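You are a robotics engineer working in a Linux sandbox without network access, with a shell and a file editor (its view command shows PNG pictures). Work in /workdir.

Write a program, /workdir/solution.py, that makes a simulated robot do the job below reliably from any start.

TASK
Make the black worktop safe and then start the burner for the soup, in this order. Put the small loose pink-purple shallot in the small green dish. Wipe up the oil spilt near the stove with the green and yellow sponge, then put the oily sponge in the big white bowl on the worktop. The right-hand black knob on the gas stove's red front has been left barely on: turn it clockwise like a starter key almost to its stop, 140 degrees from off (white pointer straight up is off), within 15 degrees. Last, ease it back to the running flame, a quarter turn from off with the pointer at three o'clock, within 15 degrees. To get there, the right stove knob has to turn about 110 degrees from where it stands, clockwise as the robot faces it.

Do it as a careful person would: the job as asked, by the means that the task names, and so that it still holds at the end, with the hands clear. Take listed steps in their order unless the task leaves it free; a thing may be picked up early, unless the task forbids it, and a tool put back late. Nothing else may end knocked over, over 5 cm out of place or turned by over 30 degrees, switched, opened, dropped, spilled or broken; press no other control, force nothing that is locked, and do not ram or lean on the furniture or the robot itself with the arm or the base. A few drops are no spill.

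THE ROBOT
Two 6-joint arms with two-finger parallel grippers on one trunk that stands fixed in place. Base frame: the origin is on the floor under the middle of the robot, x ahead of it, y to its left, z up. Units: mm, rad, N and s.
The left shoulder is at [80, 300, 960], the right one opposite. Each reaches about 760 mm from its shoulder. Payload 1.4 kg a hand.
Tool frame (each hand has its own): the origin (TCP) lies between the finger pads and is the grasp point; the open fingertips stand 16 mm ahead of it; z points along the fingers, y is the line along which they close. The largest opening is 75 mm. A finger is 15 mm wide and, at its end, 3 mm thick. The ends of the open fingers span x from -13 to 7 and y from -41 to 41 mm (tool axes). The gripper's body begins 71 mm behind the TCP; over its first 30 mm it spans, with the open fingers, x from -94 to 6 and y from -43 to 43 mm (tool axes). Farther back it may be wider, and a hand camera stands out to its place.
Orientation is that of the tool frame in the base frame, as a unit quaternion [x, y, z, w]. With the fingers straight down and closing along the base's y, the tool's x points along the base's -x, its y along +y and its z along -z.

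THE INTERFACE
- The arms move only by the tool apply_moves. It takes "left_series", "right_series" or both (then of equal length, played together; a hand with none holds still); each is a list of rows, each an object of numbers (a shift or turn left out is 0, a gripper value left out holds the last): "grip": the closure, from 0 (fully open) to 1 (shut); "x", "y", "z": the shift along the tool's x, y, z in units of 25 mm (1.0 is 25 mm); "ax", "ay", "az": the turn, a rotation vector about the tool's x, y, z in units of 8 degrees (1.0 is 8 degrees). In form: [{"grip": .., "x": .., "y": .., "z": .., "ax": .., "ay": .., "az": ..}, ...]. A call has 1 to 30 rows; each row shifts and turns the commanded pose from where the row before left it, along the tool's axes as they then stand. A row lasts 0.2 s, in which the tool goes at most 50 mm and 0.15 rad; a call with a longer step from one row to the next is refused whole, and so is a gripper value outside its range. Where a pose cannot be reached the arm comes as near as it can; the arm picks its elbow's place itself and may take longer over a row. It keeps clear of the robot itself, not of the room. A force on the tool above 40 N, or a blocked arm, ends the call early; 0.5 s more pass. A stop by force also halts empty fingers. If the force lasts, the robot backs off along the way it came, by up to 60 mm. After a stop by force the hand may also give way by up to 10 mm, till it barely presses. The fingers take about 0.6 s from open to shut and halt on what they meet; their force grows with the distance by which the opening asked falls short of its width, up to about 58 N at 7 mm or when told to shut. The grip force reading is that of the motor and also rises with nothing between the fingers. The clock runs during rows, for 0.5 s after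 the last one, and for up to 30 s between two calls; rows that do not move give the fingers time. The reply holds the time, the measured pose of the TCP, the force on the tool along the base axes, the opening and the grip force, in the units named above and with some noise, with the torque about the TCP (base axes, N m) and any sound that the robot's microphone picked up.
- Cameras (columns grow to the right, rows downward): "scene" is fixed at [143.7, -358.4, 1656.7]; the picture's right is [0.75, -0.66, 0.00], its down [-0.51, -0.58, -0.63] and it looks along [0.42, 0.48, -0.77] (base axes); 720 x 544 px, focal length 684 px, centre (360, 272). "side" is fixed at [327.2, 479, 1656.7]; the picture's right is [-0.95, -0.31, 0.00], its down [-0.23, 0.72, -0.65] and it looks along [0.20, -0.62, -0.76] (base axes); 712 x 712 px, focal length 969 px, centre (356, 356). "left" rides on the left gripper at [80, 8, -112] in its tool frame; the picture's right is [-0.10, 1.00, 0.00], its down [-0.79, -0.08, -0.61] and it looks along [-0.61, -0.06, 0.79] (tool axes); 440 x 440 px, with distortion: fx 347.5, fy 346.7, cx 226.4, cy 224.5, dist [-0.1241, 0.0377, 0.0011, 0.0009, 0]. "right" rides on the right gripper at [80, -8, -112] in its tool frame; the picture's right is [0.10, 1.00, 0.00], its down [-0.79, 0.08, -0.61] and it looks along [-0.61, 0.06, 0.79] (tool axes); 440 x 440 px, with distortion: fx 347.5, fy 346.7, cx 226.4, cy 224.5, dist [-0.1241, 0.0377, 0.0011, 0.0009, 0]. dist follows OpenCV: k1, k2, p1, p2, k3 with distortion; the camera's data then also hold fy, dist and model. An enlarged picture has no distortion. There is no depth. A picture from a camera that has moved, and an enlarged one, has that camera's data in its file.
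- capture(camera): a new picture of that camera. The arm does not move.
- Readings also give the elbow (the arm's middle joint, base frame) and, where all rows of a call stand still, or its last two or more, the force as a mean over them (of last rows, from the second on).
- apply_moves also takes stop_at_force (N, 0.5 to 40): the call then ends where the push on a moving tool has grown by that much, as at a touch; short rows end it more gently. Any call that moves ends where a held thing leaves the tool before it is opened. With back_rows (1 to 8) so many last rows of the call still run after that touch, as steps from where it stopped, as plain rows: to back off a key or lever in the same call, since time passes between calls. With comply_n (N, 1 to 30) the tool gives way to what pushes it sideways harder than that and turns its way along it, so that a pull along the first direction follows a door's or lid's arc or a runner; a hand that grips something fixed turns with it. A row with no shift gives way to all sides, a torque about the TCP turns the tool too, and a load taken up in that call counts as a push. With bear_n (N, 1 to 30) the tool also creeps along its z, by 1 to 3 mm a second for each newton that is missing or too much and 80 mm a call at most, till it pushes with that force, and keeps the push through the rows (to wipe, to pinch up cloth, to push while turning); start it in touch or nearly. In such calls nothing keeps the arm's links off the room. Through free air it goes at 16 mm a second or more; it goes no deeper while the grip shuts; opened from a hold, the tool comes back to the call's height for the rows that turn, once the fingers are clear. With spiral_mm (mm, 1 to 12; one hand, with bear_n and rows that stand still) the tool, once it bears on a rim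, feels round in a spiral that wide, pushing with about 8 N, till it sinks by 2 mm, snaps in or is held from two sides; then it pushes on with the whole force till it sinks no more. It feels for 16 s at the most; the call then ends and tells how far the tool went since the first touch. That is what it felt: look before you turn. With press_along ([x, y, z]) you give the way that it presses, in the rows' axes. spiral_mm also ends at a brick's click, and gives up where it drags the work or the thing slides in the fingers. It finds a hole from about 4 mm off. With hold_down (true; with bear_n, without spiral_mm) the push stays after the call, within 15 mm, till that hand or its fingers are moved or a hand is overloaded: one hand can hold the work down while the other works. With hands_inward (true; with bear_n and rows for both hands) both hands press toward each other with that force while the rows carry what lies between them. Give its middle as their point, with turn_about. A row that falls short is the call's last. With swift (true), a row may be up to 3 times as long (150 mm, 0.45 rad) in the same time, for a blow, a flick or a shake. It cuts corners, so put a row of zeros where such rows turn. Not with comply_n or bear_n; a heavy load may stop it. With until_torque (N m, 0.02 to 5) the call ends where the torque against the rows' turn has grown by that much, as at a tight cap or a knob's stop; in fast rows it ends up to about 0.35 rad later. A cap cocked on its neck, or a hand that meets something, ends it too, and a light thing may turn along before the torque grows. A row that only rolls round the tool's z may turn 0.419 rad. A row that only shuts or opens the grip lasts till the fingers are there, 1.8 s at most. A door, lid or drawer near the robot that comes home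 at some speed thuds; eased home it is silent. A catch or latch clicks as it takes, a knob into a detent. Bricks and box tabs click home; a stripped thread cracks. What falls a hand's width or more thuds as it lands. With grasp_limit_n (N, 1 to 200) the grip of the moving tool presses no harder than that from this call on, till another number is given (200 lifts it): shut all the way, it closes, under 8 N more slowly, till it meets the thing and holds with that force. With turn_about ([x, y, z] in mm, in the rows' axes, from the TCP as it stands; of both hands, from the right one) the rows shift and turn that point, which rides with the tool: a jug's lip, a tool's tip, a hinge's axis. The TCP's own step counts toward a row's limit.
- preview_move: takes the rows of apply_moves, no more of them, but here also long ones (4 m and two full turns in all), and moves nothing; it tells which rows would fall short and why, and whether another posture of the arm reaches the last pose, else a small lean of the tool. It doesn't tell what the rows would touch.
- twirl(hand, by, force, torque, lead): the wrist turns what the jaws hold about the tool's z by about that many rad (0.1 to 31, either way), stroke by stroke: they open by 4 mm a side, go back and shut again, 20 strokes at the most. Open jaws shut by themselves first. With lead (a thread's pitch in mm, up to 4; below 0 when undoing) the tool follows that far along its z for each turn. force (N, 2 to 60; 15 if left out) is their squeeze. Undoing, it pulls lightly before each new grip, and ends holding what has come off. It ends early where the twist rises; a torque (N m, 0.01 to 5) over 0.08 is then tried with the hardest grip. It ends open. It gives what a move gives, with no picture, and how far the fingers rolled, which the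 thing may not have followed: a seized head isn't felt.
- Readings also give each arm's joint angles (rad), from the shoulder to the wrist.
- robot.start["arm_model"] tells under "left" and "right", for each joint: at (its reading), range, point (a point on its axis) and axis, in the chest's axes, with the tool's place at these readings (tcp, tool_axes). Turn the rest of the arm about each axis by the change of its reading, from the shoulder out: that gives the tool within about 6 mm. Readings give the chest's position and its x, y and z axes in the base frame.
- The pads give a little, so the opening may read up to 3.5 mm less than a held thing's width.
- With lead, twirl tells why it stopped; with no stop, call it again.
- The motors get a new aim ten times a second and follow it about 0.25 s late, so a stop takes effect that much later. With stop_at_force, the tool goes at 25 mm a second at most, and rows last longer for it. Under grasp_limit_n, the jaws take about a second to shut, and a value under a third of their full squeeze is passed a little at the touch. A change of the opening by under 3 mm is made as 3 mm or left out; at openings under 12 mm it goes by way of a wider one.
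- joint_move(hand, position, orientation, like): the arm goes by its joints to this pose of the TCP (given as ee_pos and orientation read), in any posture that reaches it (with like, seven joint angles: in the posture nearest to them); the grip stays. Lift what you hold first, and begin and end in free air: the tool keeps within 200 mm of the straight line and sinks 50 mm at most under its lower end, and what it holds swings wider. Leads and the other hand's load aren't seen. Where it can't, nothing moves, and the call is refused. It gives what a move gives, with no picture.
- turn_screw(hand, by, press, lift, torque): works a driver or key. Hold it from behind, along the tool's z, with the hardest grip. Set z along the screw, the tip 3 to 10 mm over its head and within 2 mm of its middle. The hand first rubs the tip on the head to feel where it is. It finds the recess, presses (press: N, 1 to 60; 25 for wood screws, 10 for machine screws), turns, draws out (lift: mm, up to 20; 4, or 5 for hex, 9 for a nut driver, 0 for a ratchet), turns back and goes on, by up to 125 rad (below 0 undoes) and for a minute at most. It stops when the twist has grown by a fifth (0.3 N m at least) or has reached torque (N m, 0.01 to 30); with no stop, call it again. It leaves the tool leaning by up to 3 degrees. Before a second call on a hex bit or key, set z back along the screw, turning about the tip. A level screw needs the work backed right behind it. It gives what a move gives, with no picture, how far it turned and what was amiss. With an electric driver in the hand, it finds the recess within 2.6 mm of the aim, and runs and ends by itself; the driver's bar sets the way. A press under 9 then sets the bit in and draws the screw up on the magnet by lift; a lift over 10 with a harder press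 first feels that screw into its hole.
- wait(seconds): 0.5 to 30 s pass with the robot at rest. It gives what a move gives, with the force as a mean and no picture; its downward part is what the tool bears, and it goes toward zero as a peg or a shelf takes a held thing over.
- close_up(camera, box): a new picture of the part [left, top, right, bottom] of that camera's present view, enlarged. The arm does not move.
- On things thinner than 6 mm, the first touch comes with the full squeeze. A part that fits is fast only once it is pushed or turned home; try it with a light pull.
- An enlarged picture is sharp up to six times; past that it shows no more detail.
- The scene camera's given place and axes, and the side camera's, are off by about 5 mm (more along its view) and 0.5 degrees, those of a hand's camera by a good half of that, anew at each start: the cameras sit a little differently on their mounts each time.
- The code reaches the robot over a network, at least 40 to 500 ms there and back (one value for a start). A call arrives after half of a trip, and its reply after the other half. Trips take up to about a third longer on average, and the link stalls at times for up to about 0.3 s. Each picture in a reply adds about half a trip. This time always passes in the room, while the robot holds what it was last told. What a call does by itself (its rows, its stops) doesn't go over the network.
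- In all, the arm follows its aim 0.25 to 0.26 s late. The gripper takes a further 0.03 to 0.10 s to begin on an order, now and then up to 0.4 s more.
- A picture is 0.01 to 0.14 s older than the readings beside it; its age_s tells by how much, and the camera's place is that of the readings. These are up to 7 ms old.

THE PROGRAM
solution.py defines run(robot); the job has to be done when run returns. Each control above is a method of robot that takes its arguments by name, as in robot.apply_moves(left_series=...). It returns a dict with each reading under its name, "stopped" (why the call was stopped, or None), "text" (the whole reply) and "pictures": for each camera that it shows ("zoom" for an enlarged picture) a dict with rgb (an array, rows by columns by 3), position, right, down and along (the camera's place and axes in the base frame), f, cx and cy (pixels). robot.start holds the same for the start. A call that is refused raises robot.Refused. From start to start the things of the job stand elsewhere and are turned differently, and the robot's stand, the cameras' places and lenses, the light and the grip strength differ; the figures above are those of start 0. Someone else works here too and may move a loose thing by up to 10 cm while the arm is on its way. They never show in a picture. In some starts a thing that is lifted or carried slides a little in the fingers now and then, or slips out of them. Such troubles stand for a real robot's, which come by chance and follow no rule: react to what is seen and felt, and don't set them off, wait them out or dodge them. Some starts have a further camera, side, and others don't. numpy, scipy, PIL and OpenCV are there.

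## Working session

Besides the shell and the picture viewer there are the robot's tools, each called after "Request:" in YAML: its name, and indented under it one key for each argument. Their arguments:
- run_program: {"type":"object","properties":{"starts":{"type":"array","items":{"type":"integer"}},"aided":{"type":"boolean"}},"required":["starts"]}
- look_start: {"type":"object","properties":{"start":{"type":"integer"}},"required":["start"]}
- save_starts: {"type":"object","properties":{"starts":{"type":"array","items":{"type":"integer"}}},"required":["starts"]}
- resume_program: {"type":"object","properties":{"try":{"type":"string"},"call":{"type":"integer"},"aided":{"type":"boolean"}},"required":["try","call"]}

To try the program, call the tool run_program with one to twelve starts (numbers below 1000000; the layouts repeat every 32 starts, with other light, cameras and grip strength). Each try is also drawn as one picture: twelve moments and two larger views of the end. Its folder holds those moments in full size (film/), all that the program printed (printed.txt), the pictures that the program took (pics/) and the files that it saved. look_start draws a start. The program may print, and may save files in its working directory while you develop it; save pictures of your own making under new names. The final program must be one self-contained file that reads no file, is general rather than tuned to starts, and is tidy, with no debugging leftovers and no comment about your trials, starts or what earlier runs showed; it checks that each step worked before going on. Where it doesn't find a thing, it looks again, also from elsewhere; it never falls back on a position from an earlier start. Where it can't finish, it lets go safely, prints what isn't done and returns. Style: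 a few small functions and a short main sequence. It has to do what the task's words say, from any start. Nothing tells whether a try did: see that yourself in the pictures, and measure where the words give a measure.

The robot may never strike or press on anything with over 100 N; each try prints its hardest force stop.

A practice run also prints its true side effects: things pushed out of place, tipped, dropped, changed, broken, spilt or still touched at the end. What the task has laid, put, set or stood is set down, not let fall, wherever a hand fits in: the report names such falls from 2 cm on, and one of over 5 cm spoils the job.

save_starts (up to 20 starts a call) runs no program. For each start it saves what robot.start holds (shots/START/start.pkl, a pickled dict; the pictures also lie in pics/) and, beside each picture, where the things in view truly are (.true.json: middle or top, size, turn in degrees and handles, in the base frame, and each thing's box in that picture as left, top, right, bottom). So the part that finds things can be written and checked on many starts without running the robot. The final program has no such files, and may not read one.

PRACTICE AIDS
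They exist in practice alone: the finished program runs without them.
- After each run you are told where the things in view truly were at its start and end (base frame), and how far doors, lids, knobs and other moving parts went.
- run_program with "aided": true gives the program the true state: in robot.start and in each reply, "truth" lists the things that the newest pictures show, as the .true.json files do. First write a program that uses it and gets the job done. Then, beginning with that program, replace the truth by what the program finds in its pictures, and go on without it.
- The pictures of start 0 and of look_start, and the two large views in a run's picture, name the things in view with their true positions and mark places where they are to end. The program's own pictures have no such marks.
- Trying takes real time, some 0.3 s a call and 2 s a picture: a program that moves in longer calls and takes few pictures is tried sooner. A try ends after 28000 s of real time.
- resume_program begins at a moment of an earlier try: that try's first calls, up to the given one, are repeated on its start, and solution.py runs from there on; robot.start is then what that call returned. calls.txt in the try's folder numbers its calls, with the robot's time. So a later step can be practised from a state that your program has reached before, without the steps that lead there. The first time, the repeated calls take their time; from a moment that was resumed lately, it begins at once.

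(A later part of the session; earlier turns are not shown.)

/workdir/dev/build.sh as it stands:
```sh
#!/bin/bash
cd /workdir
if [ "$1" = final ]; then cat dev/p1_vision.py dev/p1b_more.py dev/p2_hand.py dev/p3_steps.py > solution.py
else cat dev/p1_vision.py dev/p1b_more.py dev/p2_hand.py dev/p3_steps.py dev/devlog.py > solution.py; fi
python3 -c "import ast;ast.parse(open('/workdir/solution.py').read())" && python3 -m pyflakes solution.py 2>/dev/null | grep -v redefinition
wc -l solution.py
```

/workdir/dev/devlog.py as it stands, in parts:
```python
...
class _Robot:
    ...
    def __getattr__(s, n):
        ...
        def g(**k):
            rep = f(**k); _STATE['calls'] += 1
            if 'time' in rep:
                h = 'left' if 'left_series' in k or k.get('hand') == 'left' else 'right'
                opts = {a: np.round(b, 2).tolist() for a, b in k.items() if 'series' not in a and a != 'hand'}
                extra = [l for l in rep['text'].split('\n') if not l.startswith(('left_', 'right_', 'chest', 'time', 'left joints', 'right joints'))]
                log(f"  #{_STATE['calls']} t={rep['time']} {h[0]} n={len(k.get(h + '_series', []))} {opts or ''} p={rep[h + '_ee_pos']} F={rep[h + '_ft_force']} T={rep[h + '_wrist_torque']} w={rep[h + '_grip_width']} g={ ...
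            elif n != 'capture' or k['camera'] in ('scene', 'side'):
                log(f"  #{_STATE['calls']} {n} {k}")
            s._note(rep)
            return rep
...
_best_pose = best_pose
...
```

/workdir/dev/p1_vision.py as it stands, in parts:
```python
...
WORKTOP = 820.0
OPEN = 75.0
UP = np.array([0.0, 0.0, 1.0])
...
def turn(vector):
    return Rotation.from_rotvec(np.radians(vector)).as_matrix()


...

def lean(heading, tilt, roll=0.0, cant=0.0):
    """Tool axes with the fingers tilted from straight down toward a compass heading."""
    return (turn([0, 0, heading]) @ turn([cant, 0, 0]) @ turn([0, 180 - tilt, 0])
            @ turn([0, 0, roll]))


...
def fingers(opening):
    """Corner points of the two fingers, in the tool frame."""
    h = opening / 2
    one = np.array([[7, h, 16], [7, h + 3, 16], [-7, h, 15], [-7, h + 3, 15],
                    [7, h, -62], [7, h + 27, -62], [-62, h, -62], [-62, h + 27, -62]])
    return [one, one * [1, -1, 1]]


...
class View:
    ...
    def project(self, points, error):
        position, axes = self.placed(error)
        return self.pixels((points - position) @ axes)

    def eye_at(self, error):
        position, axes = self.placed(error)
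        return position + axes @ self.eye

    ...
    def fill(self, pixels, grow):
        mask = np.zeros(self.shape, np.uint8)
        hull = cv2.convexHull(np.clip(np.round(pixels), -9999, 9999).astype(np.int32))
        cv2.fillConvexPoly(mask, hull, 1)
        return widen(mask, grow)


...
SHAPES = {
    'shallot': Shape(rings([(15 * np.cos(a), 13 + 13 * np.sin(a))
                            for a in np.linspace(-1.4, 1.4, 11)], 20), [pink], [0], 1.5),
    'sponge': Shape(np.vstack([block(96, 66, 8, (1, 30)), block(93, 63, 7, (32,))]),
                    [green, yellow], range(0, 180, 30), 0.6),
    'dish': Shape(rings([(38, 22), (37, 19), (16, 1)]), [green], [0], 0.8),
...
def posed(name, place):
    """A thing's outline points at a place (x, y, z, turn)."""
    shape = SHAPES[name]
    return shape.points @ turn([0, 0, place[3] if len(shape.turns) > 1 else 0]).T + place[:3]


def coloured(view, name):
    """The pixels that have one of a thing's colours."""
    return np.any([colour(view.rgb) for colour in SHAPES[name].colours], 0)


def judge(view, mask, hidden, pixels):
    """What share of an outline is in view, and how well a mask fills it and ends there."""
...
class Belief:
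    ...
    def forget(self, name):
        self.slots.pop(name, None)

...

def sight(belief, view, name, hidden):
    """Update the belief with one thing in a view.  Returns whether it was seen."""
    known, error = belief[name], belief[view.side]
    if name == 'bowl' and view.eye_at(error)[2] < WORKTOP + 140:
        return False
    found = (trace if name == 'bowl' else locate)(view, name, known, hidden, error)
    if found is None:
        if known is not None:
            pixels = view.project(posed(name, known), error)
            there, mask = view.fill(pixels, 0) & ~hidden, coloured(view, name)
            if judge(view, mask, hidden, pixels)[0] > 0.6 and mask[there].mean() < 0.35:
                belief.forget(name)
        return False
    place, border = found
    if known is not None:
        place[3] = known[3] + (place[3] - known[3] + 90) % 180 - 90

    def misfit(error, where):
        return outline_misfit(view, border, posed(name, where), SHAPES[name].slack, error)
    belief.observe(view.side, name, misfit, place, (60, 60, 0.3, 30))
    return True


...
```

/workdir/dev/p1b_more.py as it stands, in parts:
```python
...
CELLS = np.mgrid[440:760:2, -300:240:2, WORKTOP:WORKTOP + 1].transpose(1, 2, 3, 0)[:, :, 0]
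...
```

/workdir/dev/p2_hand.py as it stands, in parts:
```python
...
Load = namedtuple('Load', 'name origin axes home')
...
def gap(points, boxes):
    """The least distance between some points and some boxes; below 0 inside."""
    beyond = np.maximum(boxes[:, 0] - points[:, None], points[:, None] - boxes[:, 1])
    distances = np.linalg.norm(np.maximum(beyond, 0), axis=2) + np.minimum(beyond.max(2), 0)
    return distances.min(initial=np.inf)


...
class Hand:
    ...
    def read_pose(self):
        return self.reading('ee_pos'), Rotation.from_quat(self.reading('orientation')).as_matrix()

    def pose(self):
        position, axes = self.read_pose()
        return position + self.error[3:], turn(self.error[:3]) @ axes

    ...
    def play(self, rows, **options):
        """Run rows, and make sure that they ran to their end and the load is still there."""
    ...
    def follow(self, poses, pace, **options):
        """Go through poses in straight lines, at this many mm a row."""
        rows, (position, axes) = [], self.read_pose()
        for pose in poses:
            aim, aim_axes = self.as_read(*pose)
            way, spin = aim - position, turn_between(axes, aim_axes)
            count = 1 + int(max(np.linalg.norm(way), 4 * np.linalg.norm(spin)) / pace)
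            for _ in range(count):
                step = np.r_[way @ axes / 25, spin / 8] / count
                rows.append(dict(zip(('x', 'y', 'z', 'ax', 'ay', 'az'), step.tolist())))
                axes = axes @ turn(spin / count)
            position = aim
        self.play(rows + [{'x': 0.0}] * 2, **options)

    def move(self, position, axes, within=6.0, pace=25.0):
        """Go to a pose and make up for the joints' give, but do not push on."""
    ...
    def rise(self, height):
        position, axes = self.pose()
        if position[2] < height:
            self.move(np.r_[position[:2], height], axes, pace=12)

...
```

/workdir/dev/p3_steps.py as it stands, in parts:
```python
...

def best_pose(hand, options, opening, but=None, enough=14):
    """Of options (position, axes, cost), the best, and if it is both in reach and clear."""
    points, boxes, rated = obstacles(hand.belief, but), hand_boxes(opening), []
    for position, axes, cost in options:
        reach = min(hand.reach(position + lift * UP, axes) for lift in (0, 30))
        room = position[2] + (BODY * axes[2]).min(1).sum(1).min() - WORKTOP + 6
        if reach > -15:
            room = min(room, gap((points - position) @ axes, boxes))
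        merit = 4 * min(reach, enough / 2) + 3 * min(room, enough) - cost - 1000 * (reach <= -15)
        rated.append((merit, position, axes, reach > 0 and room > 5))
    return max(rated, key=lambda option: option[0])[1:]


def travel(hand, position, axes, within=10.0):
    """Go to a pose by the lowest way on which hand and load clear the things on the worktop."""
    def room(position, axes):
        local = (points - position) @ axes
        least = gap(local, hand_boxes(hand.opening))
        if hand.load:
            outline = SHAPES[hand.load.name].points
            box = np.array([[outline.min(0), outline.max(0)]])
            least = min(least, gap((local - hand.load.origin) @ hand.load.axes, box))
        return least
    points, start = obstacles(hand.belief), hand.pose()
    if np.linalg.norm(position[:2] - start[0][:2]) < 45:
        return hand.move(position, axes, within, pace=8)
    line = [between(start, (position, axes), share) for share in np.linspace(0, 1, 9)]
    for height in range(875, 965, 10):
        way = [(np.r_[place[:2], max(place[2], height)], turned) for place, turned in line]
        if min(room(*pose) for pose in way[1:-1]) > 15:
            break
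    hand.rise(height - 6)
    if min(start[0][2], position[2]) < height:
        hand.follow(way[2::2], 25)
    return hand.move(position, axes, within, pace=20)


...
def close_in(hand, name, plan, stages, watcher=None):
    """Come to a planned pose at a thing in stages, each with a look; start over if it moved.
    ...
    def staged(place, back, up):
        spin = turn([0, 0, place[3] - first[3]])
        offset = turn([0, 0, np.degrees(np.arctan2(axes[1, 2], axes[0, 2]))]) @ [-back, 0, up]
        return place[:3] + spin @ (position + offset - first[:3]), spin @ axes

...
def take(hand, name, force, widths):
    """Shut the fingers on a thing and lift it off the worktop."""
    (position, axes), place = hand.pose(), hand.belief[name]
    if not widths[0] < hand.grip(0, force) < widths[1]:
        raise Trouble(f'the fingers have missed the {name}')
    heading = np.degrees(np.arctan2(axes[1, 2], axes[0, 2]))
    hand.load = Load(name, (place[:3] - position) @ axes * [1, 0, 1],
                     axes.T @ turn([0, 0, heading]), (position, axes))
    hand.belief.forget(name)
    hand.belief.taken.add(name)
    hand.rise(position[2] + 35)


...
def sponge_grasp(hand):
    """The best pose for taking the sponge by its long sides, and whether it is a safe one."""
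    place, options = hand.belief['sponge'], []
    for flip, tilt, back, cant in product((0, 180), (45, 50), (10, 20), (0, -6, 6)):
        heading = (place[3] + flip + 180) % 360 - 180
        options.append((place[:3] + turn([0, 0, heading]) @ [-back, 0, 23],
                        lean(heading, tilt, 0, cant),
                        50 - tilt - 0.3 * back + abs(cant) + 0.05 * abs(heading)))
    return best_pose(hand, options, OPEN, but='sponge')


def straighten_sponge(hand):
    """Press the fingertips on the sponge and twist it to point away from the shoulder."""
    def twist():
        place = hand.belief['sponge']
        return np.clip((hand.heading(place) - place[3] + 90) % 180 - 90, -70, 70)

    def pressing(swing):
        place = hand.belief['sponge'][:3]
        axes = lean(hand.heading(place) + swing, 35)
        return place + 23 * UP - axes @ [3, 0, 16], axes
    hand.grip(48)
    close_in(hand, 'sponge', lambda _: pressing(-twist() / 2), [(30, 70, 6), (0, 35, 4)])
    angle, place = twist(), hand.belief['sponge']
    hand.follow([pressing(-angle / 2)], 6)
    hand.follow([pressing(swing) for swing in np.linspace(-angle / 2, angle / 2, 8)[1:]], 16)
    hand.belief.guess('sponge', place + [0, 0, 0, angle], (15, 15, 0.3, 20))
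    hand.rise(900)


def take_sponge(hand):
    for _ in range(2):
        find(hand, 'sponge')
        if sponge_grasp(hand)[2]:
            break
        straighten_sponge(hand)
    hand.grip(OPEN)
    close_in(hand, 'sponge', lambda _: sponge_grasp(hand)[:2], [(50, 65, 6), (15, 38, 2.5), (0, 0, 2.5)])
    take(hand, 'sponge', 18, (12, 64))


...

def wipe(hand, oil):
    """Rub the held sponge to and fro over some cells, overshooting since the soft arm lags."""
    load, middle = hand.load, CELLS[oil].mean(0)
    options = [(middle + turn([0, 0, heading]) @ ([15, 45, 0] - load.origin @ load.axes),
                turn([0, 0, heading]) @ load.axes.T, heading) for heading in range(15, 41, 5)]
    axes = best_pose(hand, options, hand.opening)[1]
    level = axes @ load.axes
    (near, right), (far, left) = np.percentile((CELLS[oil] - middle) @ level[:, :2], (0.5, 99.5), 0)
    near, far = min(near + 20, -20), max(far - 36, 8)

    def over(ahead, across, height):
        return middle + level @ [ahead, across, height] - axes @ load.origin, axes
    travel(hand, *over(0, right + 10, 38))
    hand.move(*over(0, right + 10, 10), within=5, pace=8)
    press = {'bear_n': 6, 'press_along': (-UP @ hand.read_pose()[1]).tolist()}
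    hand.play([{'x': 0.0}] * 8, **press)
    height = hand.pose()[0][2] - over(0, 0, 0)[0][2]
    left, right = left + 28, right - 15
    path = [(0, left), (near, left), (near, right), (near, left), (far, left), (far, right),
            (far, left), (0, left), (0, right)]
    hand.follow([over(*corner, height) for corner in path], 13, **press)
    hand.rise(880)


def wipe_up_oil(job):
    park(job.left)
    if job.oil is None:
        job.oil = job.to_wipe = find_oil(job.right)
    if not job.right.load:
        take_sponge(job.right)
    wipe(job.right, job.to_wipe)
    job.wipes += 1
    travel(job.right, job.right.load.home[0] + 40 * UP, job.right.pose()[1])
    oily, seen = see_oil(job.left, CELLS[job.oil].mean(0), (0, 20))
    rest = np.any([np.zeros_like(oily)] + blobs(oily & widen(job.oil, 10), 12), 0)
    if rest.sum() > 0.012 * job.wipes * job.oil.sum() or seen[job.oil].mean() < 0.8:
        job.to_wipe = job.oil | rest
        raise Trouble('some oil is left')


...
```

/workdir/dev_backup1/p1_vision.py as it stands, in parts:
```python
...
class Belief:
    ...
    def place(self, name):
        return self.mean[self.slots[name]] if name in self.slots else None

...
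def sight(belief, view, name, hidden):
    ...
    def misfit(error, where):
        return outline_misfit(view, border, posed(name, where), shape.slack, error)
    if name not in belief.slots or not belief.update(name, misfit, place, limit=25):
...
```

View /workdir/dev/m1.png

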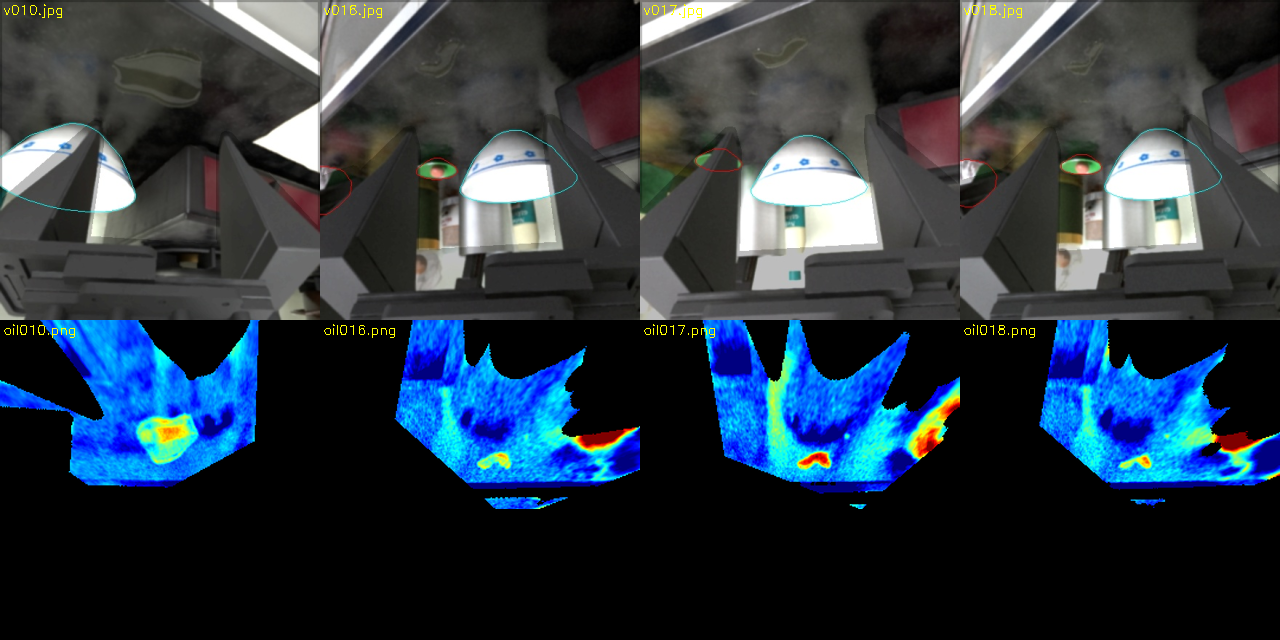

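```bash
cd /workdir && python3 - <<'E'
p='dev/p1_vision.py'; s=open(p).read()
old=s[s.index("def sight(belief, view, name, hidden):"):s.index("    place, border = found\n")]
new='''def sight(belief, view, name, hidden):
    """Update the belief with one thing in a view.  Returns whether it was seen.

    From low down, a thing runs into its reflection, so that only its absence can be told.
    """
    known, error, shape = belief[name], belief[view.side], SHAPES[name]
    high = view.eye_at(error)[2] > WORKTOP + 20 + 1.4 * shape.points[:, 2].max()
    found = high and (trace if name == 'bowl' else locate)(view, name, known, hidden, error)
    if not found:
        if known is not None and (high or white not in shape.colours):
            pixels = view.project(posed(name, known), error)
            there, mask = view.fill(pixels, 0) & ~hidden, coloured(view, name)
            if judge(view, mask, hidden, pixels)[0] > 0.6 and mask[there].mean() < 0.4:
                belief.forget(name)
        return False
'''
s=s.replace(old,new).replace("posed(name, where), SHAPES[name].slack, error)","posed(name, where), shape.slack, error)")
s=s.replace('''def lean(heading, tilt, roll=0.0, cant=0.0):
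    """Tool axes with the fingers tilted from straight down toward a compass heading."""
    return (turn([0, 0, heading]) @ turn([cant, 0, 0]) @ turn([0, 180 - tilt, 0])
            @ turn([0, 0, roll]))
''','''def lean(heading, tilt):
    """Tool axes with the fingers tilted from straight down toward a compass heading."""
    return turn([0, 0, heading]) @ turn([0, 180 - tilt, 0])


def level_axes(axes):
    """Upright axes whose x has the compass heading of a leaning tool's fingers."""
    return turn([0, 0, np.degrees(np.arctan2(axes[1, 2], axes[0, 2]))])
''')
open(p,'w').write(s)

p='dev/p2_hand.py'; s=open(p).read()
s=s.replace('''        """Go through poses in straight lines, at this many mm a row."""''','''        """Go through poses in straight lines, at this many mm a row, and settle unless pressing."""''')
s=s.replace("self.play(rows + [{'x': 0.0}] * 2, **options)","self.play(rows + [{'x': 0.0}] * (0 if options else 2), **options)")
open(p,'w').write(s)

p='dev/p3_steps.py'; s=open(p).read()
s=s.replace('''def best_pose(hand, options, opening, but=None, enough=14):
    """Of options (position, axes, cost), the best, and if it is both in reach and clear."""''','''def best_pose(hand, options, opening, but=None, enough=14, run_up=0):
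    """Of options (position, axes, cost), the best, and if it is both in reach and clear."""''')
s=s.replace('''        reach = min(hand.reach(position + lift * UP, axes) for lift in (0, 30))
''','''        behind = position - run_up * level_axes(axes)[:, 0]
        reach = min(hand.reach(place, axes) for place in (position, behind + 30 * UP))
''')
s=s.replace('''            room = min(room, gap((points - position) @ axes, boxes))
''','''            way = np.linspace(position, behind, 3 if run_up else 1)
            room = min(room, *(gap((points - place) @ axes, boxes) for place in way))
''')
s=s.replace("start[0][:2]) < 45:","start[0][:2]) < 56:")
s=s.replace('''        offset = turn([0, 0, np.degrees(np.arctan2(axes[1, 2], axes[0, 2]))]) @ [-back, 0, up]
''','''        offset = level_axes(axes) @ [-back, 0, up]
''')
s=s.replace('''    heading = np.degrees(np.arctan2(axes[1, 2], axes[0, 2]))
    hand.load = Load(name, (place[:3] - position) @ axes * [1, 0, 1],
                     axes.T @ turn([0, 0, heading]), (position, axes))
''','''    origin = (place[:3] - position) @ axes * [1, 0, 1]
    hand.load = Load(name, origin, axes.T @ level_axes(axes), (position, axes))
''')
old=s[s.index("    for flip, tilt, back, cant in product("):s.index("def straighten_sponge")]
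new='''    for flip, tilt in product((0, 180), (45, 50)):
        heading = (place[3] + flip + 180) % 360 - 180
        options.append((place[:3] + turn([0, 0, heading]) @ [-20, 0, 21], lean(heading, tilt),
                        50 - tilt + 0.05 * abs(heading)))
    return best_pose(hand, options, OPEN, but='sponge', run_up=46)


'''
s=s.replace(old,new)
s=s.replace('''    close_in(hand, 'sponge', lambda _: sponge_grasp(hand)[:2], [(50, 65, 6), (15, 38, 2.5), (0, 0, 2.5)])''',
'''    close_in(hand, 'sponge', lambda _: sponge_grasp(hand)[:2],
             [(50, 75, 6), (46, 45, 3), (46, 0, 2), (0, 0, 3)])''')
s=s.replace('''def take_sponge(hand):
''','''def take_sponge(hand):
    """Slide the fingers on from the sponge's end, since a finger on its edge would tip it."""
''')
old=s[s.index("def wipe(hand, oil):"):s.index("def wipe_up_oil")]
new='''def rub(hand, aim, press):
    """Slide the pressed hand to above a point, making up for how far the soft arm lags."""
    for _ in range(3):
        position, axes = hand.pose()
        if np.linalg.norm(aim[:2] - position[:2]) < 8:
            break
        hand.follow([(np.r_[aim[:2], position[2]], axes)], 13, **press)


def wipe(hand, oil):
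    """Rub the held sponge to and fro over some cells."""
    load, middle = hand.load, CELLS[oil].mean(0)
    options = [(middle + turn([0, 0, heading]) @ ([25, 35, 0] - load.origin @ load.axes),
                turn([0, 0, heading]) @ load.axes.T, heading) for heading in range(15, 41, 5)]
    axes = best_pose(hand, options, hand.opening)[1]
    level = axes @ load.axes
    low, high = np.percentile((CELLS[oil] - middle) @ level[:, :2], (0.5, 99.5), 0)
    near, right = np.minimum(low + [22, 12], -18)
    far, left = np.maximum(high - [32, 12], (5, 18))

    def over(ahead, across, height=0):
        return middle + level @ [ahead, across, height] - axes @ load.origin
    travel(hand, over(near, right, 38), axes)
    hand.move(over(near, right, 10), axes, within=5, pace=8)
    press = {'bear_n': 6, 'press_along': (-UP @ hand.read_pose()[1]).tolist()}
    hand.play([{'x': 0.0}] * 8, **press)
    for ahead, across in product((near, (near + far) / 2, far), (left, right)):
        rub(hand, over(ahead, across), press)
    position, axes = hand.pose()
    hand.follow([(position + level @ [-20, 30, 40], axes)], 10)
    hand.rise(880)


'''
s=s.replace(old,new)
open(p,'w').write(s)
p='dev/devlog.py'; s=open(p).read()
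s=s.replace("def best_pose(hand, options, opening, but=None, enough=14):\n    p, R, ok = _best_pose(hand, options, opening, but, enough)","def best_pose(hand, options, opening, but=None, enough=14, run_up=0):\n    p, R, ok = _best_pose(hand, options, opening, but, enough, run_up)")
s=s.replace("if 'series' not in a and a != 'hand'}","if 'series' not in a and a not in ('hand', 'press_along')}")
s=s.replace("rep['stopped'] or '', ' | '.join(extra)[:300])","' | '.join(l for l in extra if not l.startswith('stops so far'))[:300])")
open(p,'w').write(s)
E
grep -n "lean(" dev/p*.py | grep -v "def lean" | cut -c1-140; dev/build.sh; for s in 0 2 30 9; do (python3 dev/mock.py $s 2>&1 | tail -3; grep -c straighten /tmp/mock/log.txt) ; done
```

```text
dev/p3_steps.py:61:    travel(hand, np.array([400, 250 if hand.side == 'left' else -250, 980.0]), lean(0, 15), 30)
dev/p3_steps.py:68:        axes = lean(hand.heading(point) + swing, tilt)
dev/p3_steps.py:162:        axes = lean(hand.heading(place) + swing, tilt)
dev/p3_steps.py:173:        axes = lean(hand.heading(place) + swing, tilt)
dev/p3_steps.py:206:        options.append((place[:3] + turn([0, 0, heading]) @ [-20, 0, 21], lean(heading, tilt),
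dev/p3_steps.py:219:        axes = lean(hand.heading(place) + swing, 35)
dev/p3_steps.py:321:        axes = lean(heading, tilt)
dev/p3_steps.py:346:        hand.move(np.array([x, y, 960.0]), lean(heading, 50), within=12)
dev/p3_steps.py:357:        hand.move(place[:3] + [-12 - back, 0, up], turn([place[3] - 92, 0, 0]) @ lean(0, 68),
1217 solution.py
  mock: sponge in bowl off [0. 1.]
  mock: drop sponge fall 24
0 calls 66 pics 33 t 109 cpu 5 oil 0 knob 139 92
0
  mock: sponge in bowl off [-17.  -1.]
  mock: drop sponge fall 10
2 calls 67 pics 33 t 112 cpu 4 oil 0 knob 138 89
0
  mock: sponge in bowl off [1. 0.]
  mock: drop sponge fall 9
30 calls 74 pics 36 t 124 cpu 5 oil 0 knob 139 90
1
  mock: sponge in bowl off [-4. -5.]
  mock: drop sponge fall 19
9 calls 65 pics 33 t 109 cpu 5 oil 0 knob 139 89
0
```

Request:
run_program:
  starts: [0,2,3,30]
  aided: true

```text
start 0: the program ran to its end; ended at 431 s after 227 calls; force stops 0; side effects: none; picture: runs/010_start0/film.png
truly, at the start (base frame, mm): shallot middle [527.0, -100.0, 833.0], turned -33.0 degrees; sauce dish middle [645.0, -208.0, 831.0], turned -10.0 degrees; sponge middle [535.0, -196.0, 836.0]; noodle bowl middle [720.0, -50.0, 862.0], turned -90.0 degrees; right stove knob middle [603.0, 190.0, 892.0], turned to 30.0 degrees (shut 0.0, open 150.0); pot holder cloth middle [545.0, 265.0, 821.0], its own corners [[501.0, 367.0, 821.0], [492.0, 167.0, 821.0], [591.0, 163.0, 822.0], [600.0, 362.0, 821.0]], 100% lying open; bag of garlic middle [553.0, -380.0, 860.0], turned -90.0 degrees; lotus seed jar middle [610.0, -462.0, 885.0], turned -71.0 degrees; hand cream tube middle [560.0, -530.0, 935.0], turned -80.0 degrees; stove rag middle [546.0, 537.0, 821.0], its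 own corners [[479.0, 627.0, 821.0], [514.0, 431.0, 821.0], [612.0, 447.0, 822.0], [577.0, 644.0, 821.0]], 100% lying open; rice sack middle [290.0, -410.0, 597.0], turned -90.0 degrees; fermented tofu jar middle [637.0, -536.0, 870.0], turned -90.0 degrees; candied fruit tin middle [730.0, -380.0, 895.0], turned -80.0 degrees; bag of bags middle [449.0, -441.0, 601.0], turned -90.0 degrees; lime soda can middle [550.0, -630.0, 885.0], turned -75.0 degrees; bag of rice crackers middle [731.0, -380.0, 1020.0], turned -80.0 degrees
truly, at the end (base frame, mm): shallot middle [665.0, -202.0, 838.0], turned -56.0 degrees; sauce dish middle [656.0, -207.0, 831.0], turned -24.0 degrees; sponge middle [555.0, -219.0, 836.0]; noodle bowl middle [720.0, -50.0, 862.0], turned -90.0 degrees; right stove knob middle [603.0, 190.0, 892.0], turned to 30.0 degrees (shut 0.0, open 150.0); pot holder cloth middle [545.0, 265.0, 821.0], its own corners [[501.0, 367.0, 821.0], [492.0, 167.0, 821.0], [591.0, 163.0, 822.0], [600.0, 362.0, 821.0]], 100% lying open; bag of garlic middle [553.0, -380.0, 860.0], turned -90.0 degrees; lotus seed jar middle [610.0, -462.0, 885.0], turned -71.0 degrees; hand cream tube middle [560.0, -530.0, 935.0], turned -80.0 degrees; bag of rice crackers middle [731.0, -380.0, 1020.0], turned -80.0 degrees; stove rag middle [546.0, 537.0, 821.0], its own corners [[479.0, 627.0, 821.0], [514.0, 431.0, 821.0], [612.0, 447.0, 822.0], [577.0, 644.0, 821.0]], 100% lying open; candied fruit tin middle [730.0, -380.0, 895.0], turned -80.0 degrees; spatula middle [765.0, -190.0, 968.0], turned -90.0 degrees; spatula middle [775.0, -190.0, 975.0], turned -90.0 degrees; spatula middle [785.0, -190.0, 982.0], turned -90.0 degrees; fermented tofu jar middle [637.0,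 -536.0, 870.0], turned -90.0 degrees
truly, parts that move: right stove knob turns from 0 (shut) to 150 (open) degrees: 30 at the start, 30 to 30 on the way, 30 at the end
Trying again, as the sponge has slipped out of the fingers.
Trying again, as some oil is left.
Trying again, as some oil is left.
Trying again, as some oil is left.
Trying again, as some oil is left.
Stopped, as some oil is left.  Not done: wipe up oil, put sponge in bowl, start burner.

start 2: the program ran to its end; ended at 321 s after 196 calls; force stops 0; side effects: none; picture: runs/010_start2/film.png
truly, at the start (base frame, mm): shallot middle [609.0, -147.0, 833.0], turned 100.0 degrees; sauce dish middle [730.0, -250.0, 831.0], turned -90.0 degrees; sponge middle [585.0, -239.0, 836.0]; noodle bowl middle [770.0, -100.0, 862.0], turned -90.0 degrees; right stove knob middle [653.0, 140.0, 892.0], turned to 30.0 degrees (shut 0.0, open 150.0); pot holder cloth middle [595.0, 215.0, 821.0], its own corners [[551.0, 317.0, 821.0], [542.0, 117.0, 821.0], [641.0, 113.0, 822.0], [650.0, 312.0, 821.0]], 100% lying open; bag of garlic middle [603.0, -430.0, 860.0], turned -90.0 degrees; stove rag middle [596.0, 487.0, 821.0], its own corners [[529.0, 577.0, 821.0], [564.0, 381.0, 821.0], [662.0, 397.0, 822.0], [627.0, 594.0, 821.0]], 100% lying open; rice sack middle [340.0, -460.0, 597.0], turned -90.0 degrees; tan hand towel middle [286.0, 593.0, 800.0], its own corners [[159.0, 619.0, 714.0], [356.0, 487.0, 713.0], [443.0, 623.0, 824.0], [244.0, 750.0, 823.0]], 64% lying open; lotus seed jar middle [660.0, -512.0, 885.0], turned -71.0 degrees; hand cream tube middle [610.0, -580.0, 935.0], turned -80.0 degrees; bag of bags middle [499.0, -491.0, 601.0], turned -90.0 degrees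; left stove knob middle [653.0, 610.0, 892.0], turned to 0.0 degrees (shut 0.0, open 150.0); candied fruit tin middle [780.0, -430.0, 895.0], turned -80.0 degrees; fermented tofu jar middle [687.0, -586.0, 870.0], turned -90.0 degrees
truly, at the end (base frame, mm): shallot middle [725.0, -254.0, 838.0], turned 105.0 degrees; sauce dish middle [730.0, -250.0, 831.0], turned -90.0 degrees; sponge middle [585.0, -241.0, 836.0]; noodle bowl middle [770.0, -100.0, 862.0], turned -90.0 degrees; right stove knob middle [653.0, 140.0, 892.0], turned to 30.0 degrees (shut 0.0, open 150.0); pot holder cloth middle [595.0, 215.0, 821.0], its own corners [[551.0, 317.0, 821.0], [542.0, 117.0, 821.0], [641.0, 113.0, 822.0], [650.0, 312.0, 821.0]], 100% lying open; bag of garlic middle [603.0, -430.0, 860.0], turned -90.0 degrees; stove rag middle [596.0, 487.0, 821.0], its own corners [[529.0, 577.0, 821.0], [564.0, 381.0, 821.0], [662.0, 397.0, 822.0], [627.0, 594.0, 821.0]], 100% lying open; lotus seed jar middle [660.0, -512.0, 885.0], turned -71.0 degrees; hand cream tube middle [610.0, -580.0, 935.0], turned -80.0 degrees; tan hand towel middle [286.0, 593.0, 800.0], its own corners [[159.0, 619.0, 714.0], [356.0, 487.0, 713.0], [443.0, 623.0, 824.0], [244.0, 750.0, 823.0]], 64% lying open; spatula middle [815.0, -240.0, 968.0], turned -90.0 degrees; bag of rice crackers middle [781.0, -430.0, 1020.0], turned -80.0 degrees; spatula middle [825.0, -240.0, 975.0], turned -90.0 degrees; candied fruit tin middle [780.0, -430.0, 895.0], turned -80.0 degrees; spatula middle [835.0, -240.0, 982.0], turned -90.0 degrees
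truly, parts that move: right stove knob turns from 0 (shut) to 150 (open) degrees: 30 at the start, 30 to 30 on the way, 30 at the end; left stove knob turns from 0 (shut) to 150 (open) degrees: 0 at the start, 0 to 0 on the way, 0 at the end
Trying again, as the right arm was stopped: stopped in row 5 (right hand): the arm was blocked; the commanded pose is now the measured one.
Trying again, as the right arm was stopped: stopped in row 5 (right hand): the arm was blocked; the commanded pose is now the measured one.
Trying again, as the right arm was stopped: stopped in row 5 (right hand): the arm was blocked; the commanded pose is now the measured one.
Trying again, as the right arm was stopped: stopped in row 4 (right hand): the arm was blocked; the commanded pose is now the measured one.
Trying again, as the right arm was stopped: stopped in row 5 (right hand): the arm was blocked; the commanded pose is now the measured one.
Stopped, as the right arm was stopped: stopped in row 4 (right hand): the arm was blocked; the commanded pose is now the measured one.  Not done: wipe up oil, put sponge in bowl, start burner.

start 3: the program ran to its end; ended at 319 s after 221 calls; force stops 0; side effects: shallot on the floor; saucedish broken; bench sponge was laid on the spill, not wiped over it; picture: runs/010_start3/film.png
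truly, at the start (base frame, mm): shallot middle [557.0, -167.0, 833.0], turned -78.0 degrees; sauce dish middle [730.0, -200.0, 831.0], turned -90.0 degrees; sponge middle [600.0, -251.0, 836.0]; noodle bowl middle [770.0, -50.0, 862.0], turned -90.0 degrees; right stove knob middle [653.0, 190.0, 892.0], turned to 30.0 degrees (shut 0.0, open 150.0); pot holder cloth middle [595.0, 265.0, 821.0], its own corners [[551.0, 367.0, 821.0], [542.0, 167.0, 821.0], [641.0, 163.0, 822.0], [650.0, 362.0, 821.0]], 100% lying open; bag of garlic middle [603.0, -380.0, 860.0], turned -90.0 degrees; rice sack middle [340.0, -410.0, 597.0], turned -90.0 degrees; lotus seed jar middle [660.0, -462.0, 885.0], turned -71.0 degrees; hand cream tube middle [610.0, -530.0, 935.0], turned -80.0 degrees; stove rag middle [596.0, 537.0, 821.0], its own corners [[529.0, 627.0, 821.0], [564.0, 431.0, 821.0], [662.0, 447.0, 822.0], [627.0, 644.0, 821.0]], 100% lying open; bag of bags middle [499.0, -441.0, 601.0], turned -90.0 degrees; tan hand towel middle [286.0, 643.0, 800.0], its own corners [[159.0, 669.0, 714.0], [356.0, 537.0, 713.0], [443.0, 673.0, 824.0], [244.0, 800.0, 823.0]], 64% lying open; fermented tofu jar middle [687.0, -536.0, 870.0], turned -90.0 degrees; lime soda can middle [600.0, -630.0, 885.0], turned -75.0 degrees; candied fruit tin middle [780.0, -380.0, 895.0], turned -80.0 degrees
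truly, at the end (base frame, mm): shallot middle [250.0, -84.0, 12.0], turned 135.0 degrees; sauce dish middle [8056.0, -136809.0, -59998.0], turned -124.0 degrees; sponge middle [600.0, -251.0, 836.0]; noodle bowl middle [770.0, -50.0, 862.0], turned -90.0 degrees; right stove knob middle [653.0, 190.0, 892.0], turned to 30.0 degrees (shut 0.0, open 150.0); pot holder cloth middle [595.0, 265.0, 821.0], its own corners [[551.0, 367.0, 821.0], [542.0, 167.0, 821.0], [641.0, 163.0, 822.0], [650.0, 362.0, 821.0]], 100% lying open; bag of garlic middle [603.0, -380.0, 860.0], turned -90.0 degrees; lotus seed jar middle [660.0, -462.0, 885.0], turned -71.0 degrees; hand cream tube middle [610.0, -530.0, 935.0], turned -80.0 degrees; stove rag middle [596.0, 537.0, 821.0], its own corners [[529.0, 627.0, 821.0], [564.0, 431.0, 821.0], [662.0, 447.0, 822.0], [627.0, 644.0, 821.0]], 100% lying open; bag of rice crackers middle [781.0, -380.0, 1020.0], turned -80.0 degrees; rice sack middle [340.0, -410.0, 597.0], turned -90.0 degrees; candied fruit tin middle [780.0, -380.0, 895.0], turned -80.0 degrees; spatula middle [815.0, -190.0, 968.0], turned -90.0 degrees; fermented tofu jar middle [687.0, -536.0, 870.0], turned -90.0 degrees; spatula middle [825.0, -190.0, 975.0], turned -90.0 degrees
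truly, parts that move: right stove knob turns from 0 (shut) to 150 (open) degrees: 30 at the start, 30 to 30 on the way, 30 at the end; left stove knob turns from 0 (shut) to 150 (open) degrees: 0 at the start, 0 to 0 on the way, 0 at the end
Trying again, as the dish is nowhere to be seen.
Trying again, as the dish is nowhere to be seen.
Trying again, as the dish is nowhere to be seen.
Trying again, as the dish is nowhere to be seen.
Trying again, as the dish is nowhere to be seen.
Stopped, as the dish is nowhere to be seen.  Not done: put shallot in dish, wipe up oil, put sponge in bowl, start burner.

start 30: the program ran to its end; ended at 421 s after 235 calls; force stops 0; side effects: none; picture: runs/010_start30/film.png
truly, at the start (base frame, mm): shallot middle [593.0, -193.0, 833.0], turned 144.0 degrees; sauce dish middle [680.0, -250.0, 831.0], turned -90.0 degrees; sponge middle [554.0, -297.0, 836.0]; noodle bowl middle [720.0, -100.0, 862.0], turned -90.0 degrees; right stove knob middle [603.0, 140.0, 892.0], turned to 30.0 degrees (shut 0.0, open 150.0); pot holder cloth middle [545.0, 215.0, 821.0], its own corners [[501.0, 317.0, 821.0], [492.0, 117.0, 821.0], [591.0, 113.0, 822.0], [600.0, 312.0, 821.0]], 100% lying open; bag of garlic middle [553.0, -430.0, 860.0], turned -90.0 degrees; stove rag middle [546.0, 487.0, 821.0], its own corners [[479.0, 577.0, 821.0], [514.0, 381.0, 821.0], [612.0, 397.0, 822.0], [577.0, 594.0, 821.0]], 100% lying open; lotus seed jar middle [610.0, -512.0, 885.0], turned -71.0 degrees; hand cream tube middle [560.0, -580.0, 935.0], turned -80.0 degrees; rice sack middle [290.0, -460.0, 597.0], turned -90.0 degrees; tan hand towel middle [236.0, 593.0, 800.0], its own corners [[109.0, 619.0, 714.0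], [306.0, 487.0, 713.0], [393.0, 623.0, 824.0], [194.0, 750.0, 823.0]], 64% lying open; candied fruit tin middle [730.0, -430.0, 895.0], turned -80.0 degrees; left stove knob middle [603.0, 610.0, 892.0], turned to 0.0 degrees (shut 0.0, open 150.0); fermented tofu jar middle [637.0, -586.0, 870.0], turned -90.0 degrees; bag of bags middle [449.0, -491.0, 601.0], turned -90.0 degrees
truly, at the end (base frame, mm): shallot middle [675.0, -256.0, 838.0], turned 126.0 degrees; sauce dish middle [680.0, -250.0, 831.0], turned -90.0 degrees; sponge middle [550.0, -294.0, 836.0]; noodle bowl middle [720.0, -100.0, 862.0], turned -90.0 degrees; right stove knob middle [603.0, 140.0, 892.0], turned to 30.0 degrees (shut 0.0, open 150.0); pot holder cloth middle [545.0, 215.0, 821.0], its own corners [[501.0, 317.0, 821.0], [492.0, 117.0, 821.0], [591.0, 113.0, 822.0], [600.0, 312.0, 821.0]], 100% lying open; bag of garlic middle [553.0, -430.0, 860.0], turned -90.0 degrees; stove rag middle [546.0, 487.0, 821.0], its own corners [[479.0, 577.0, 821.0], [514.0, 381.0, 821.0], [612.0, 397.0, 822.0], [577.0, 594.0, 821.0]], 100% lying open; lotus seed jar middle [610.0, -512.0, 885.0], turned -71.0 degrees; spatula middle [765.0, -240.0, 968.0], turned -90.0 degrees; hand cream tube middle [560.0, -580.0, 935.0], turned -80.0 degrees; spatula middle [775.0, -240.0, 975.0], turned -90.0 degrees; bag of rice crackers middle [731.0, -430.0, 1020.0], turned -80.0 degrees; spatula middle [785.0, -240.0, 982.0], turned -90.0 degrees; candied fruit tin middle [730.0, -430.0, 895.0], turned -80.0 degrees; small pot middle [795.0, 150.0, 1025.0], turned -80.0 degrees
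truly, parts that move: right stove knob turns from 0 (shut) to 150 (open) degrees: 30 at the start, 30 to 30 on the way, 30 at the end; left stove knob turns from 0 (shut) to 150 (open) degrees: 0 at the start, 0 to 0 on the way, 0 at the end
Trying again, as some oil is left.
Trying again, as some oil is left.
Trying again, as some oil is left.
Trying again, as some oil is left.
Trying again, as some oil is left.
Stopped, as some oil is left.  Not done: wipe up oil, put sponge in bowl, start burner.
```

```bash
cd /workdir/runs; awk '/> take shallot/{f=1} f' 010_start3/log.txt | cut -c1-200 | head -36
```

```text
> take shallot 15
  #12 t=20.0 r n=4 {'grasp_limit_n': 15} p=[552.8, -168.5, 841.6] F=[1.4, -0.5, 1.2] T=[-0.02, 0.07, -0.02] w=31.2 g=10.9 
      TRUTH shallot [ 557 -169  833]
  #13 t=21.5 r n=5  p=[548.6, -170.0, 859.5] F=[-0.4, 0.2, -2.0] T=[0.06, 0.0, -0.03] w=31.2 g=11.5 
      TRUTH shallot [ 552 -171  850]
  #14 t=22.9 r n=4  p=[553.5, -169.2, 877.6] F=[1.0, 1.1, -2.1] T=[0.01, -0.01, 0.0] w=31.2 g=11.2 
      TRUTH shallot [ 557 -170  868]
> close_in dish
    best [ 720.7 -200.1  850.4] head -12 tilt 50 reach 13 gap 18 True
  #15 t=25.8 r n=11  p=[722.4, -199.0, 909.1] F=[-12.3, -2.8, -3.0] T=[-0.03, -0.06, 0.06] w=31.2 g=11.2 
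      TRUTH shallot [ 728 -198  899]
  #16 t=27.0 r n=3  p=[722.2, -201.7, 901.7] F=[0.5, 0.6, 1.5] T=[0.03, 0.04, 0.05] w=31.2 g=11.0 
      TRUTH shallot [ 728 -201  892]
  #17 t=28.2 r n=3  p=[721.3, -201.7, 888.2] F=[-5.1, -1.9, 0.5] T=[0.0, -0.04, 0.0] w=31.2 g=11.4 
      TRUTH shallot [ 727 -202  879]
  #18 t=29.4 r n=3  p=[719.5, -201.4, 887.3] F=[-5.9, -0.9, -1.1] T=[0.02, -0.04, -0.02] w=31.2 g=11.1 
      TRUTH shallot [ 725 -202  877]
    view 5 r [-0.2  1.3 -1.8 -2.7  1.5 -4.5] spo[ 604 -251    4]d[ 4 -1] dis*[ 732 -200]d[3 0] bow[764 -51]d[-6 -1] gar[ 607 -388]d[ 5 -9]
  #20 t=30.9 r n=4  p=[725.5, -200.6, 892.1] F=[0.6, -0.3, -0.3] T=[0.01, 0.03, 0.01] w=31.2 g=10.8 
      TRUTH shallot [ 726 -202  881]
    view 6 r [-0.2  1.3 -1.8 -2.3  1.4 -5.2] spo[ 604 -251    4]d[ 4 -1] dis*[ 740 -199]d[11  0] bow[763 -51]d[-6 -1] gar[ 607 -388]d[ 4 -8]
  #22 t=32.1 r n=5  p=[728.2, -200.8, 877.2] F=[0.9, 0.0, -2.3] T=[-0.03, 0.1, 0.04] w=31.2 g=11.5 right hand out of reach, approached as far as the arm can: row 2 (row 2: the arm is stretched; short 
      TRUTH shallot [ 733 -201  877]
  #23 t=33.5 r n=4  p=[732.5, -200.1, 866.5] F=[0.3, 0.4, -2.4] T=[0.01, 0.01, 0.01] w=31.2 g=11.6 
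      TRUTH shallot [ 734 -201  854]
  #24 t=34.2 r n=3  p=[732.5, -200.1, 866.4] F=[0.0, -0.3, -2.1] T=[-0.02, 0.04, 0.0] w=31.2 g=11.2 right hand out of reach, approached as far as the arm can: row 1 (row 1: the arm is stretched; short
  #25 t=35.4 r n=3  p=[733.4, -200.3, 871.1] F=[-0.9, 0.2, -2.7] T=[0.04, 0.04, 0.02] w=31.2 g=11.6 
      TRUTH shallot [ 735 -201  859]
    view 7 r [-0.3  0.9 -1.9 -2.   1.4 -6.4] spo[ 603 -251    4]d[ 4 -1] dis*[ 740 -200]d[10  0] bow[763 -51]d[-6 -2] gar[ 607 -388]d[ 4 -8]
  #27 t=36.9 r n=4  p=[737.1, -200.0, 877.6] F=[-2.4, -0.7, 1.7] T=[0.05, -0.07, -0.02] w=31.2 g=11.6 
      TRUTH shallot [ 739 -201  868]
  #28 t=37.7 r n=5  p=[737.1, -200.0, 877.6] F=[-2.7, 0.1, 1.5] T=[0.0, -0.08, -0.01] w=31.2 g=11.3 right hand out of reach, approached as far as the arm can: row 1 (row 1: the arm is stretched; short
  #29 t=39.3 r n=5  p=[736.0, -200.5, 861.6] F=[-8.2, -1.0, 1.0] T=[-0.03, -0.07, -0.02] w=31.2 g=11.4 
      TRUTH shallot [ 732 -203  840]
  #30 t=40.5 r n=3  p=[731.1, -200.2, 850.2] F=[-1.1, -1.6, 1.1] T=[0.02, -0.02, -0.03] w=31.2 g=11.1 
    view 8 r [-0.3  0.9 -1.9 -2.   1.4 -6.4] spo[ 603 -251    4]d[ 4 -1] dis[ 740 -200]d[10  0] bow[763 -51]d[-6 -2] gar[ 607 -388]d[ 4 -8]
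```

```bash
cd /workdir/runs && awk '/> take sponge/{f=1} f' 010_start0/log.txt | cut -c1-170 | sed 's/{.*}//' | head -64
```

```text
> take sponge 18
  #54 t=96.3 r n=4  p=[477.7, -211.4, 838.6] F=[-25.0, -2.9, 21.7] T=[-0.25, 0.2, -0.15] w=34.6 g=12.3 
      TRUTH sponge [ 540 -207  836]
  #55 t=98.1 r n=5  p=[502.7, -200.2, 863.9] F=[2.5, 0.9, -2.2] T=[-0.08, 0.08, -0.04] w=14.8 g=0.2 
      TRUTH shallot [ 665 -206  839]
      TRUTH sauce dish [ 655 -207  831]
      TRUTH sponge [ 566 -198  842]
  #56 t=99.8 r n=5  p=[483.1, -207.3, 876.0] F=[0.9, -0.5, -2.4] T=[0.06, -0.07, 0.02] w=2.5 g=14.0 
      TRUTH shallot [ 665 -202  838]
      TRUTH sponge [ 543 -217  848]
!! Trying again, as the sponge has slipped out of the fingers.
> recover
> leave_knob
  #57 t=101.8 r n=4  p=[483.2, -207.5, 877.8] F=[0.0, -0.1, -1.7] T=[0.03, 0.01, 0.02] w=55.8 g=0.1 
      TRUTH sponge [ 551 -215  836]
  #58 t=103.8 r n=6  p=[484.0, -207.3, 923.2] F=[0.7, 0.1, -2.4] T=[0.04, -0.07, 0.06] w=55.8 g=0.0 
> wipe_up_oil
> take_sponge
> find sponge
> look_at [ 600. -240.  841.] 344.5 0
  #59 t=107.7 r n=16  p=[477.6, -250.1, 1030.7] F=[-4.6, -0.3, -2.9] T=[-0.02, -0.06, -0.03] w=55.8 g=0.1 
    view 17 r [ 0.8  1.9  2.3  1.5  0.9 -2.6] dis[ 644 -204]d[-12   2] bow*[711 -47]d[-8  2]
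> look_at [ 600. -240.  841.] 344.5 0
    view 18 r [ 2.1  3.4  0.8 -2.9  0.7 -0.3] spo*[ 547 -211   26]d[-4  3] dis*[ 647 -204]d[-9  2] bow*[712 -48]d[-7  2]
    best [ 529.6 -220.9  840.9] head 27 tilt 50 reach 70 gap 53 True
  #62 t=111.6 r n=4  p=[477.6, -249.6, 1031.0] F=[-0.4, 0.1, -0.8] T=[0.02, 0.0, 0.0] w=74.9 g=0.1 
> close_in sponge
    best [ 529.6 -220.9  840.9] head 27 tilt 50 reach 70 gap 53 True
  #63 t=116.2 r n=19  p=[491.0, -243.7, 920.4] F=[-1.0, 0.9, 1.8] T=[-0.04, 0.03, -0.09] w=74.9 g=0.1 
    view 19 r [ 1.4  3.   0.8 -4.8  1.4 -3.1] spo*[ 548 -212   26]d[-2  3] dis[ 648 -205]d[-7  2] bow[714 -48]d[-6  1]
  #65 t=118.5 r n=6  p=[493.0, -244.2, 888.5] F=[-0.4, 0.6, 1.5] T=[0.04, 0.03, -0.1] w=74.9 g=0.1 
    view 20 r [ 1.1  2.6  0.7 -5.5  1.8 -3.5] spo*[ 548 -212   26]d[-2  3] dis[ 649 -205]d[-7  1] bow[714 -48]d[-6  1]
  #67 t=121.3 r n=8  p=[497.3, -243.6, 845.6] F=[0.5, 0.5, 1.1] T=[-0.04, 0.01, -0.04] w=74.9 g=0.0 
  #68 t=122.7 r n=3  p=[495.1, -244.0, 843.3] F=[-0.9, -0.1, 1.7] T=[-0.01, 0.03, -0.01] w=74.9 g=0.2 
    view 21 r [ 1.1  2.6  0.7 -5.4  1.8 -3.5] spo[ 548 -212   26]d[-2  3] dis[ 649 -205]d[-7  1] bow[714 -48]d[-6  1]
  #70 t=125.4 r n=8  p=[533.1, -226.4, 843.1] F=[-4.1, -1.5, 0.7] T=[0.02, -0.07, 0.01] w=74.9 g=0.1 
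  #71 t=126.8 r n=3  p=[537.2, -223.4, 844.6] F=[-4.3, -1.5, 0.8] T=[0.0, -0.03, 0.05] w=74.9 g=0.1 
    view 22 r [ 1.1  2.6  0.7 -5.4  1.8 -3.4] spo[ 548 -212   26]d[-2  3] dis[ 649 -205]d[-7  1] bow[714 -48]d[-6  1]
> take sponge 18
  #73 t=132.5 r n=4  p=[540.8, -222.4, 847.7] F=[1.7, -0.8, 1.5] T=[0.03, 0.09, 0.04] w=31.0 g=12.0 
      TRUTH sponge [ 557 -218  837]
  #74 t=134.3 r n=5  p=[533.0, -222.5, 864.6] F=[-0.5, 0.1, -2.5] T=[-0.03, -0.09, 0.03] w=28.1 g=14.2 
      TRUTH sponge [ 549 -218  850]
  #75 t=135.8 r n=4  p=[540.4, -221.8, 877.1] F=[-0.4, 0.2, -3.3] T=[0.0, -0.01, 0.03] w=27.7 g=13.8 
      TRUTH sponge [ 557 -217  863]
> wipe
    best [557.7  42.  841.3] head 15 tilt 50 reach 68 gap 66 True
  #76 t=138.6 r n=10  p=[541.7, -41.5, 903.1] F=[-4.1, -3.5, -1.0] T=[0.02, -0.02, 0.09] w=27.7 g=13.6 
      TRUTH sponge [563 -44 886]
  #77 t=140.1 r n=4  p=[539.3, -41.3, 888.6] F=[-1.4, -0.4, 2.2] T=[0.02, 0.02, 0.05] w=27.7 g=13.8 
      TRUTH sponge [560 -44 872]
  #78 t=142.3 r n=7  p=[537.8, -39.6, 856.5] F=[0.2, -0.3, 3.4] T=[-0.03, 0.08, 0.04] w=28.1 g=14.3 
      TRUTH sponge [559 -43 840]
  #79 t=144.6 r n=8  p=[542.0, -36.9, 850.6] F=[-1.2, -1.9, 4.9] T=[0.01, 0.13, 0.07] w=28.1 g=14.7 
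      TRUTH sponge [563 -41 837]
  #80 t=146.4 r n=5  p=[530.5, 12.6, 849.7] F=[-3.7, -6.0, 5.7] T=[-0.02, -0.04, 0.09] w=28.1 g=15.8 
      TRUTH sponge [555   5 837]
  #81 t=147.5 r n=2  p=[520.8, 26.0, 849.9] F=[0.2, -3.7, 5.2] T=[-0.11, 0.11, 0.09] w=28.1 g=15.2 
      TRUTH sponge [547  18 838]
  #82 t=149.5 r n=6  p=[534.1, 1.1, 845.3] F=[1.0, 5.9, 4.8] T=[-0.01, 0.06, -0.06] w=28.1 g=15.8 
      TRUTH sponge [555   4 837]
  #83 t=151.0 r n=4  p=[541.7, -41.7, 843.9] F=[0.5, 5.2, 4.3] T=[0.04, 0.08, -0.11] w=28.1 g=16.2 
      TRUTH sponge [563 -38 837]
  #84 t=153.0 r n=6  p=[546.7, -18.9, 841.7] F=[-5.0, -8.7, 11.1] T=[0.0, 0.07, 0.13] w=28.1 g=16.0 
```

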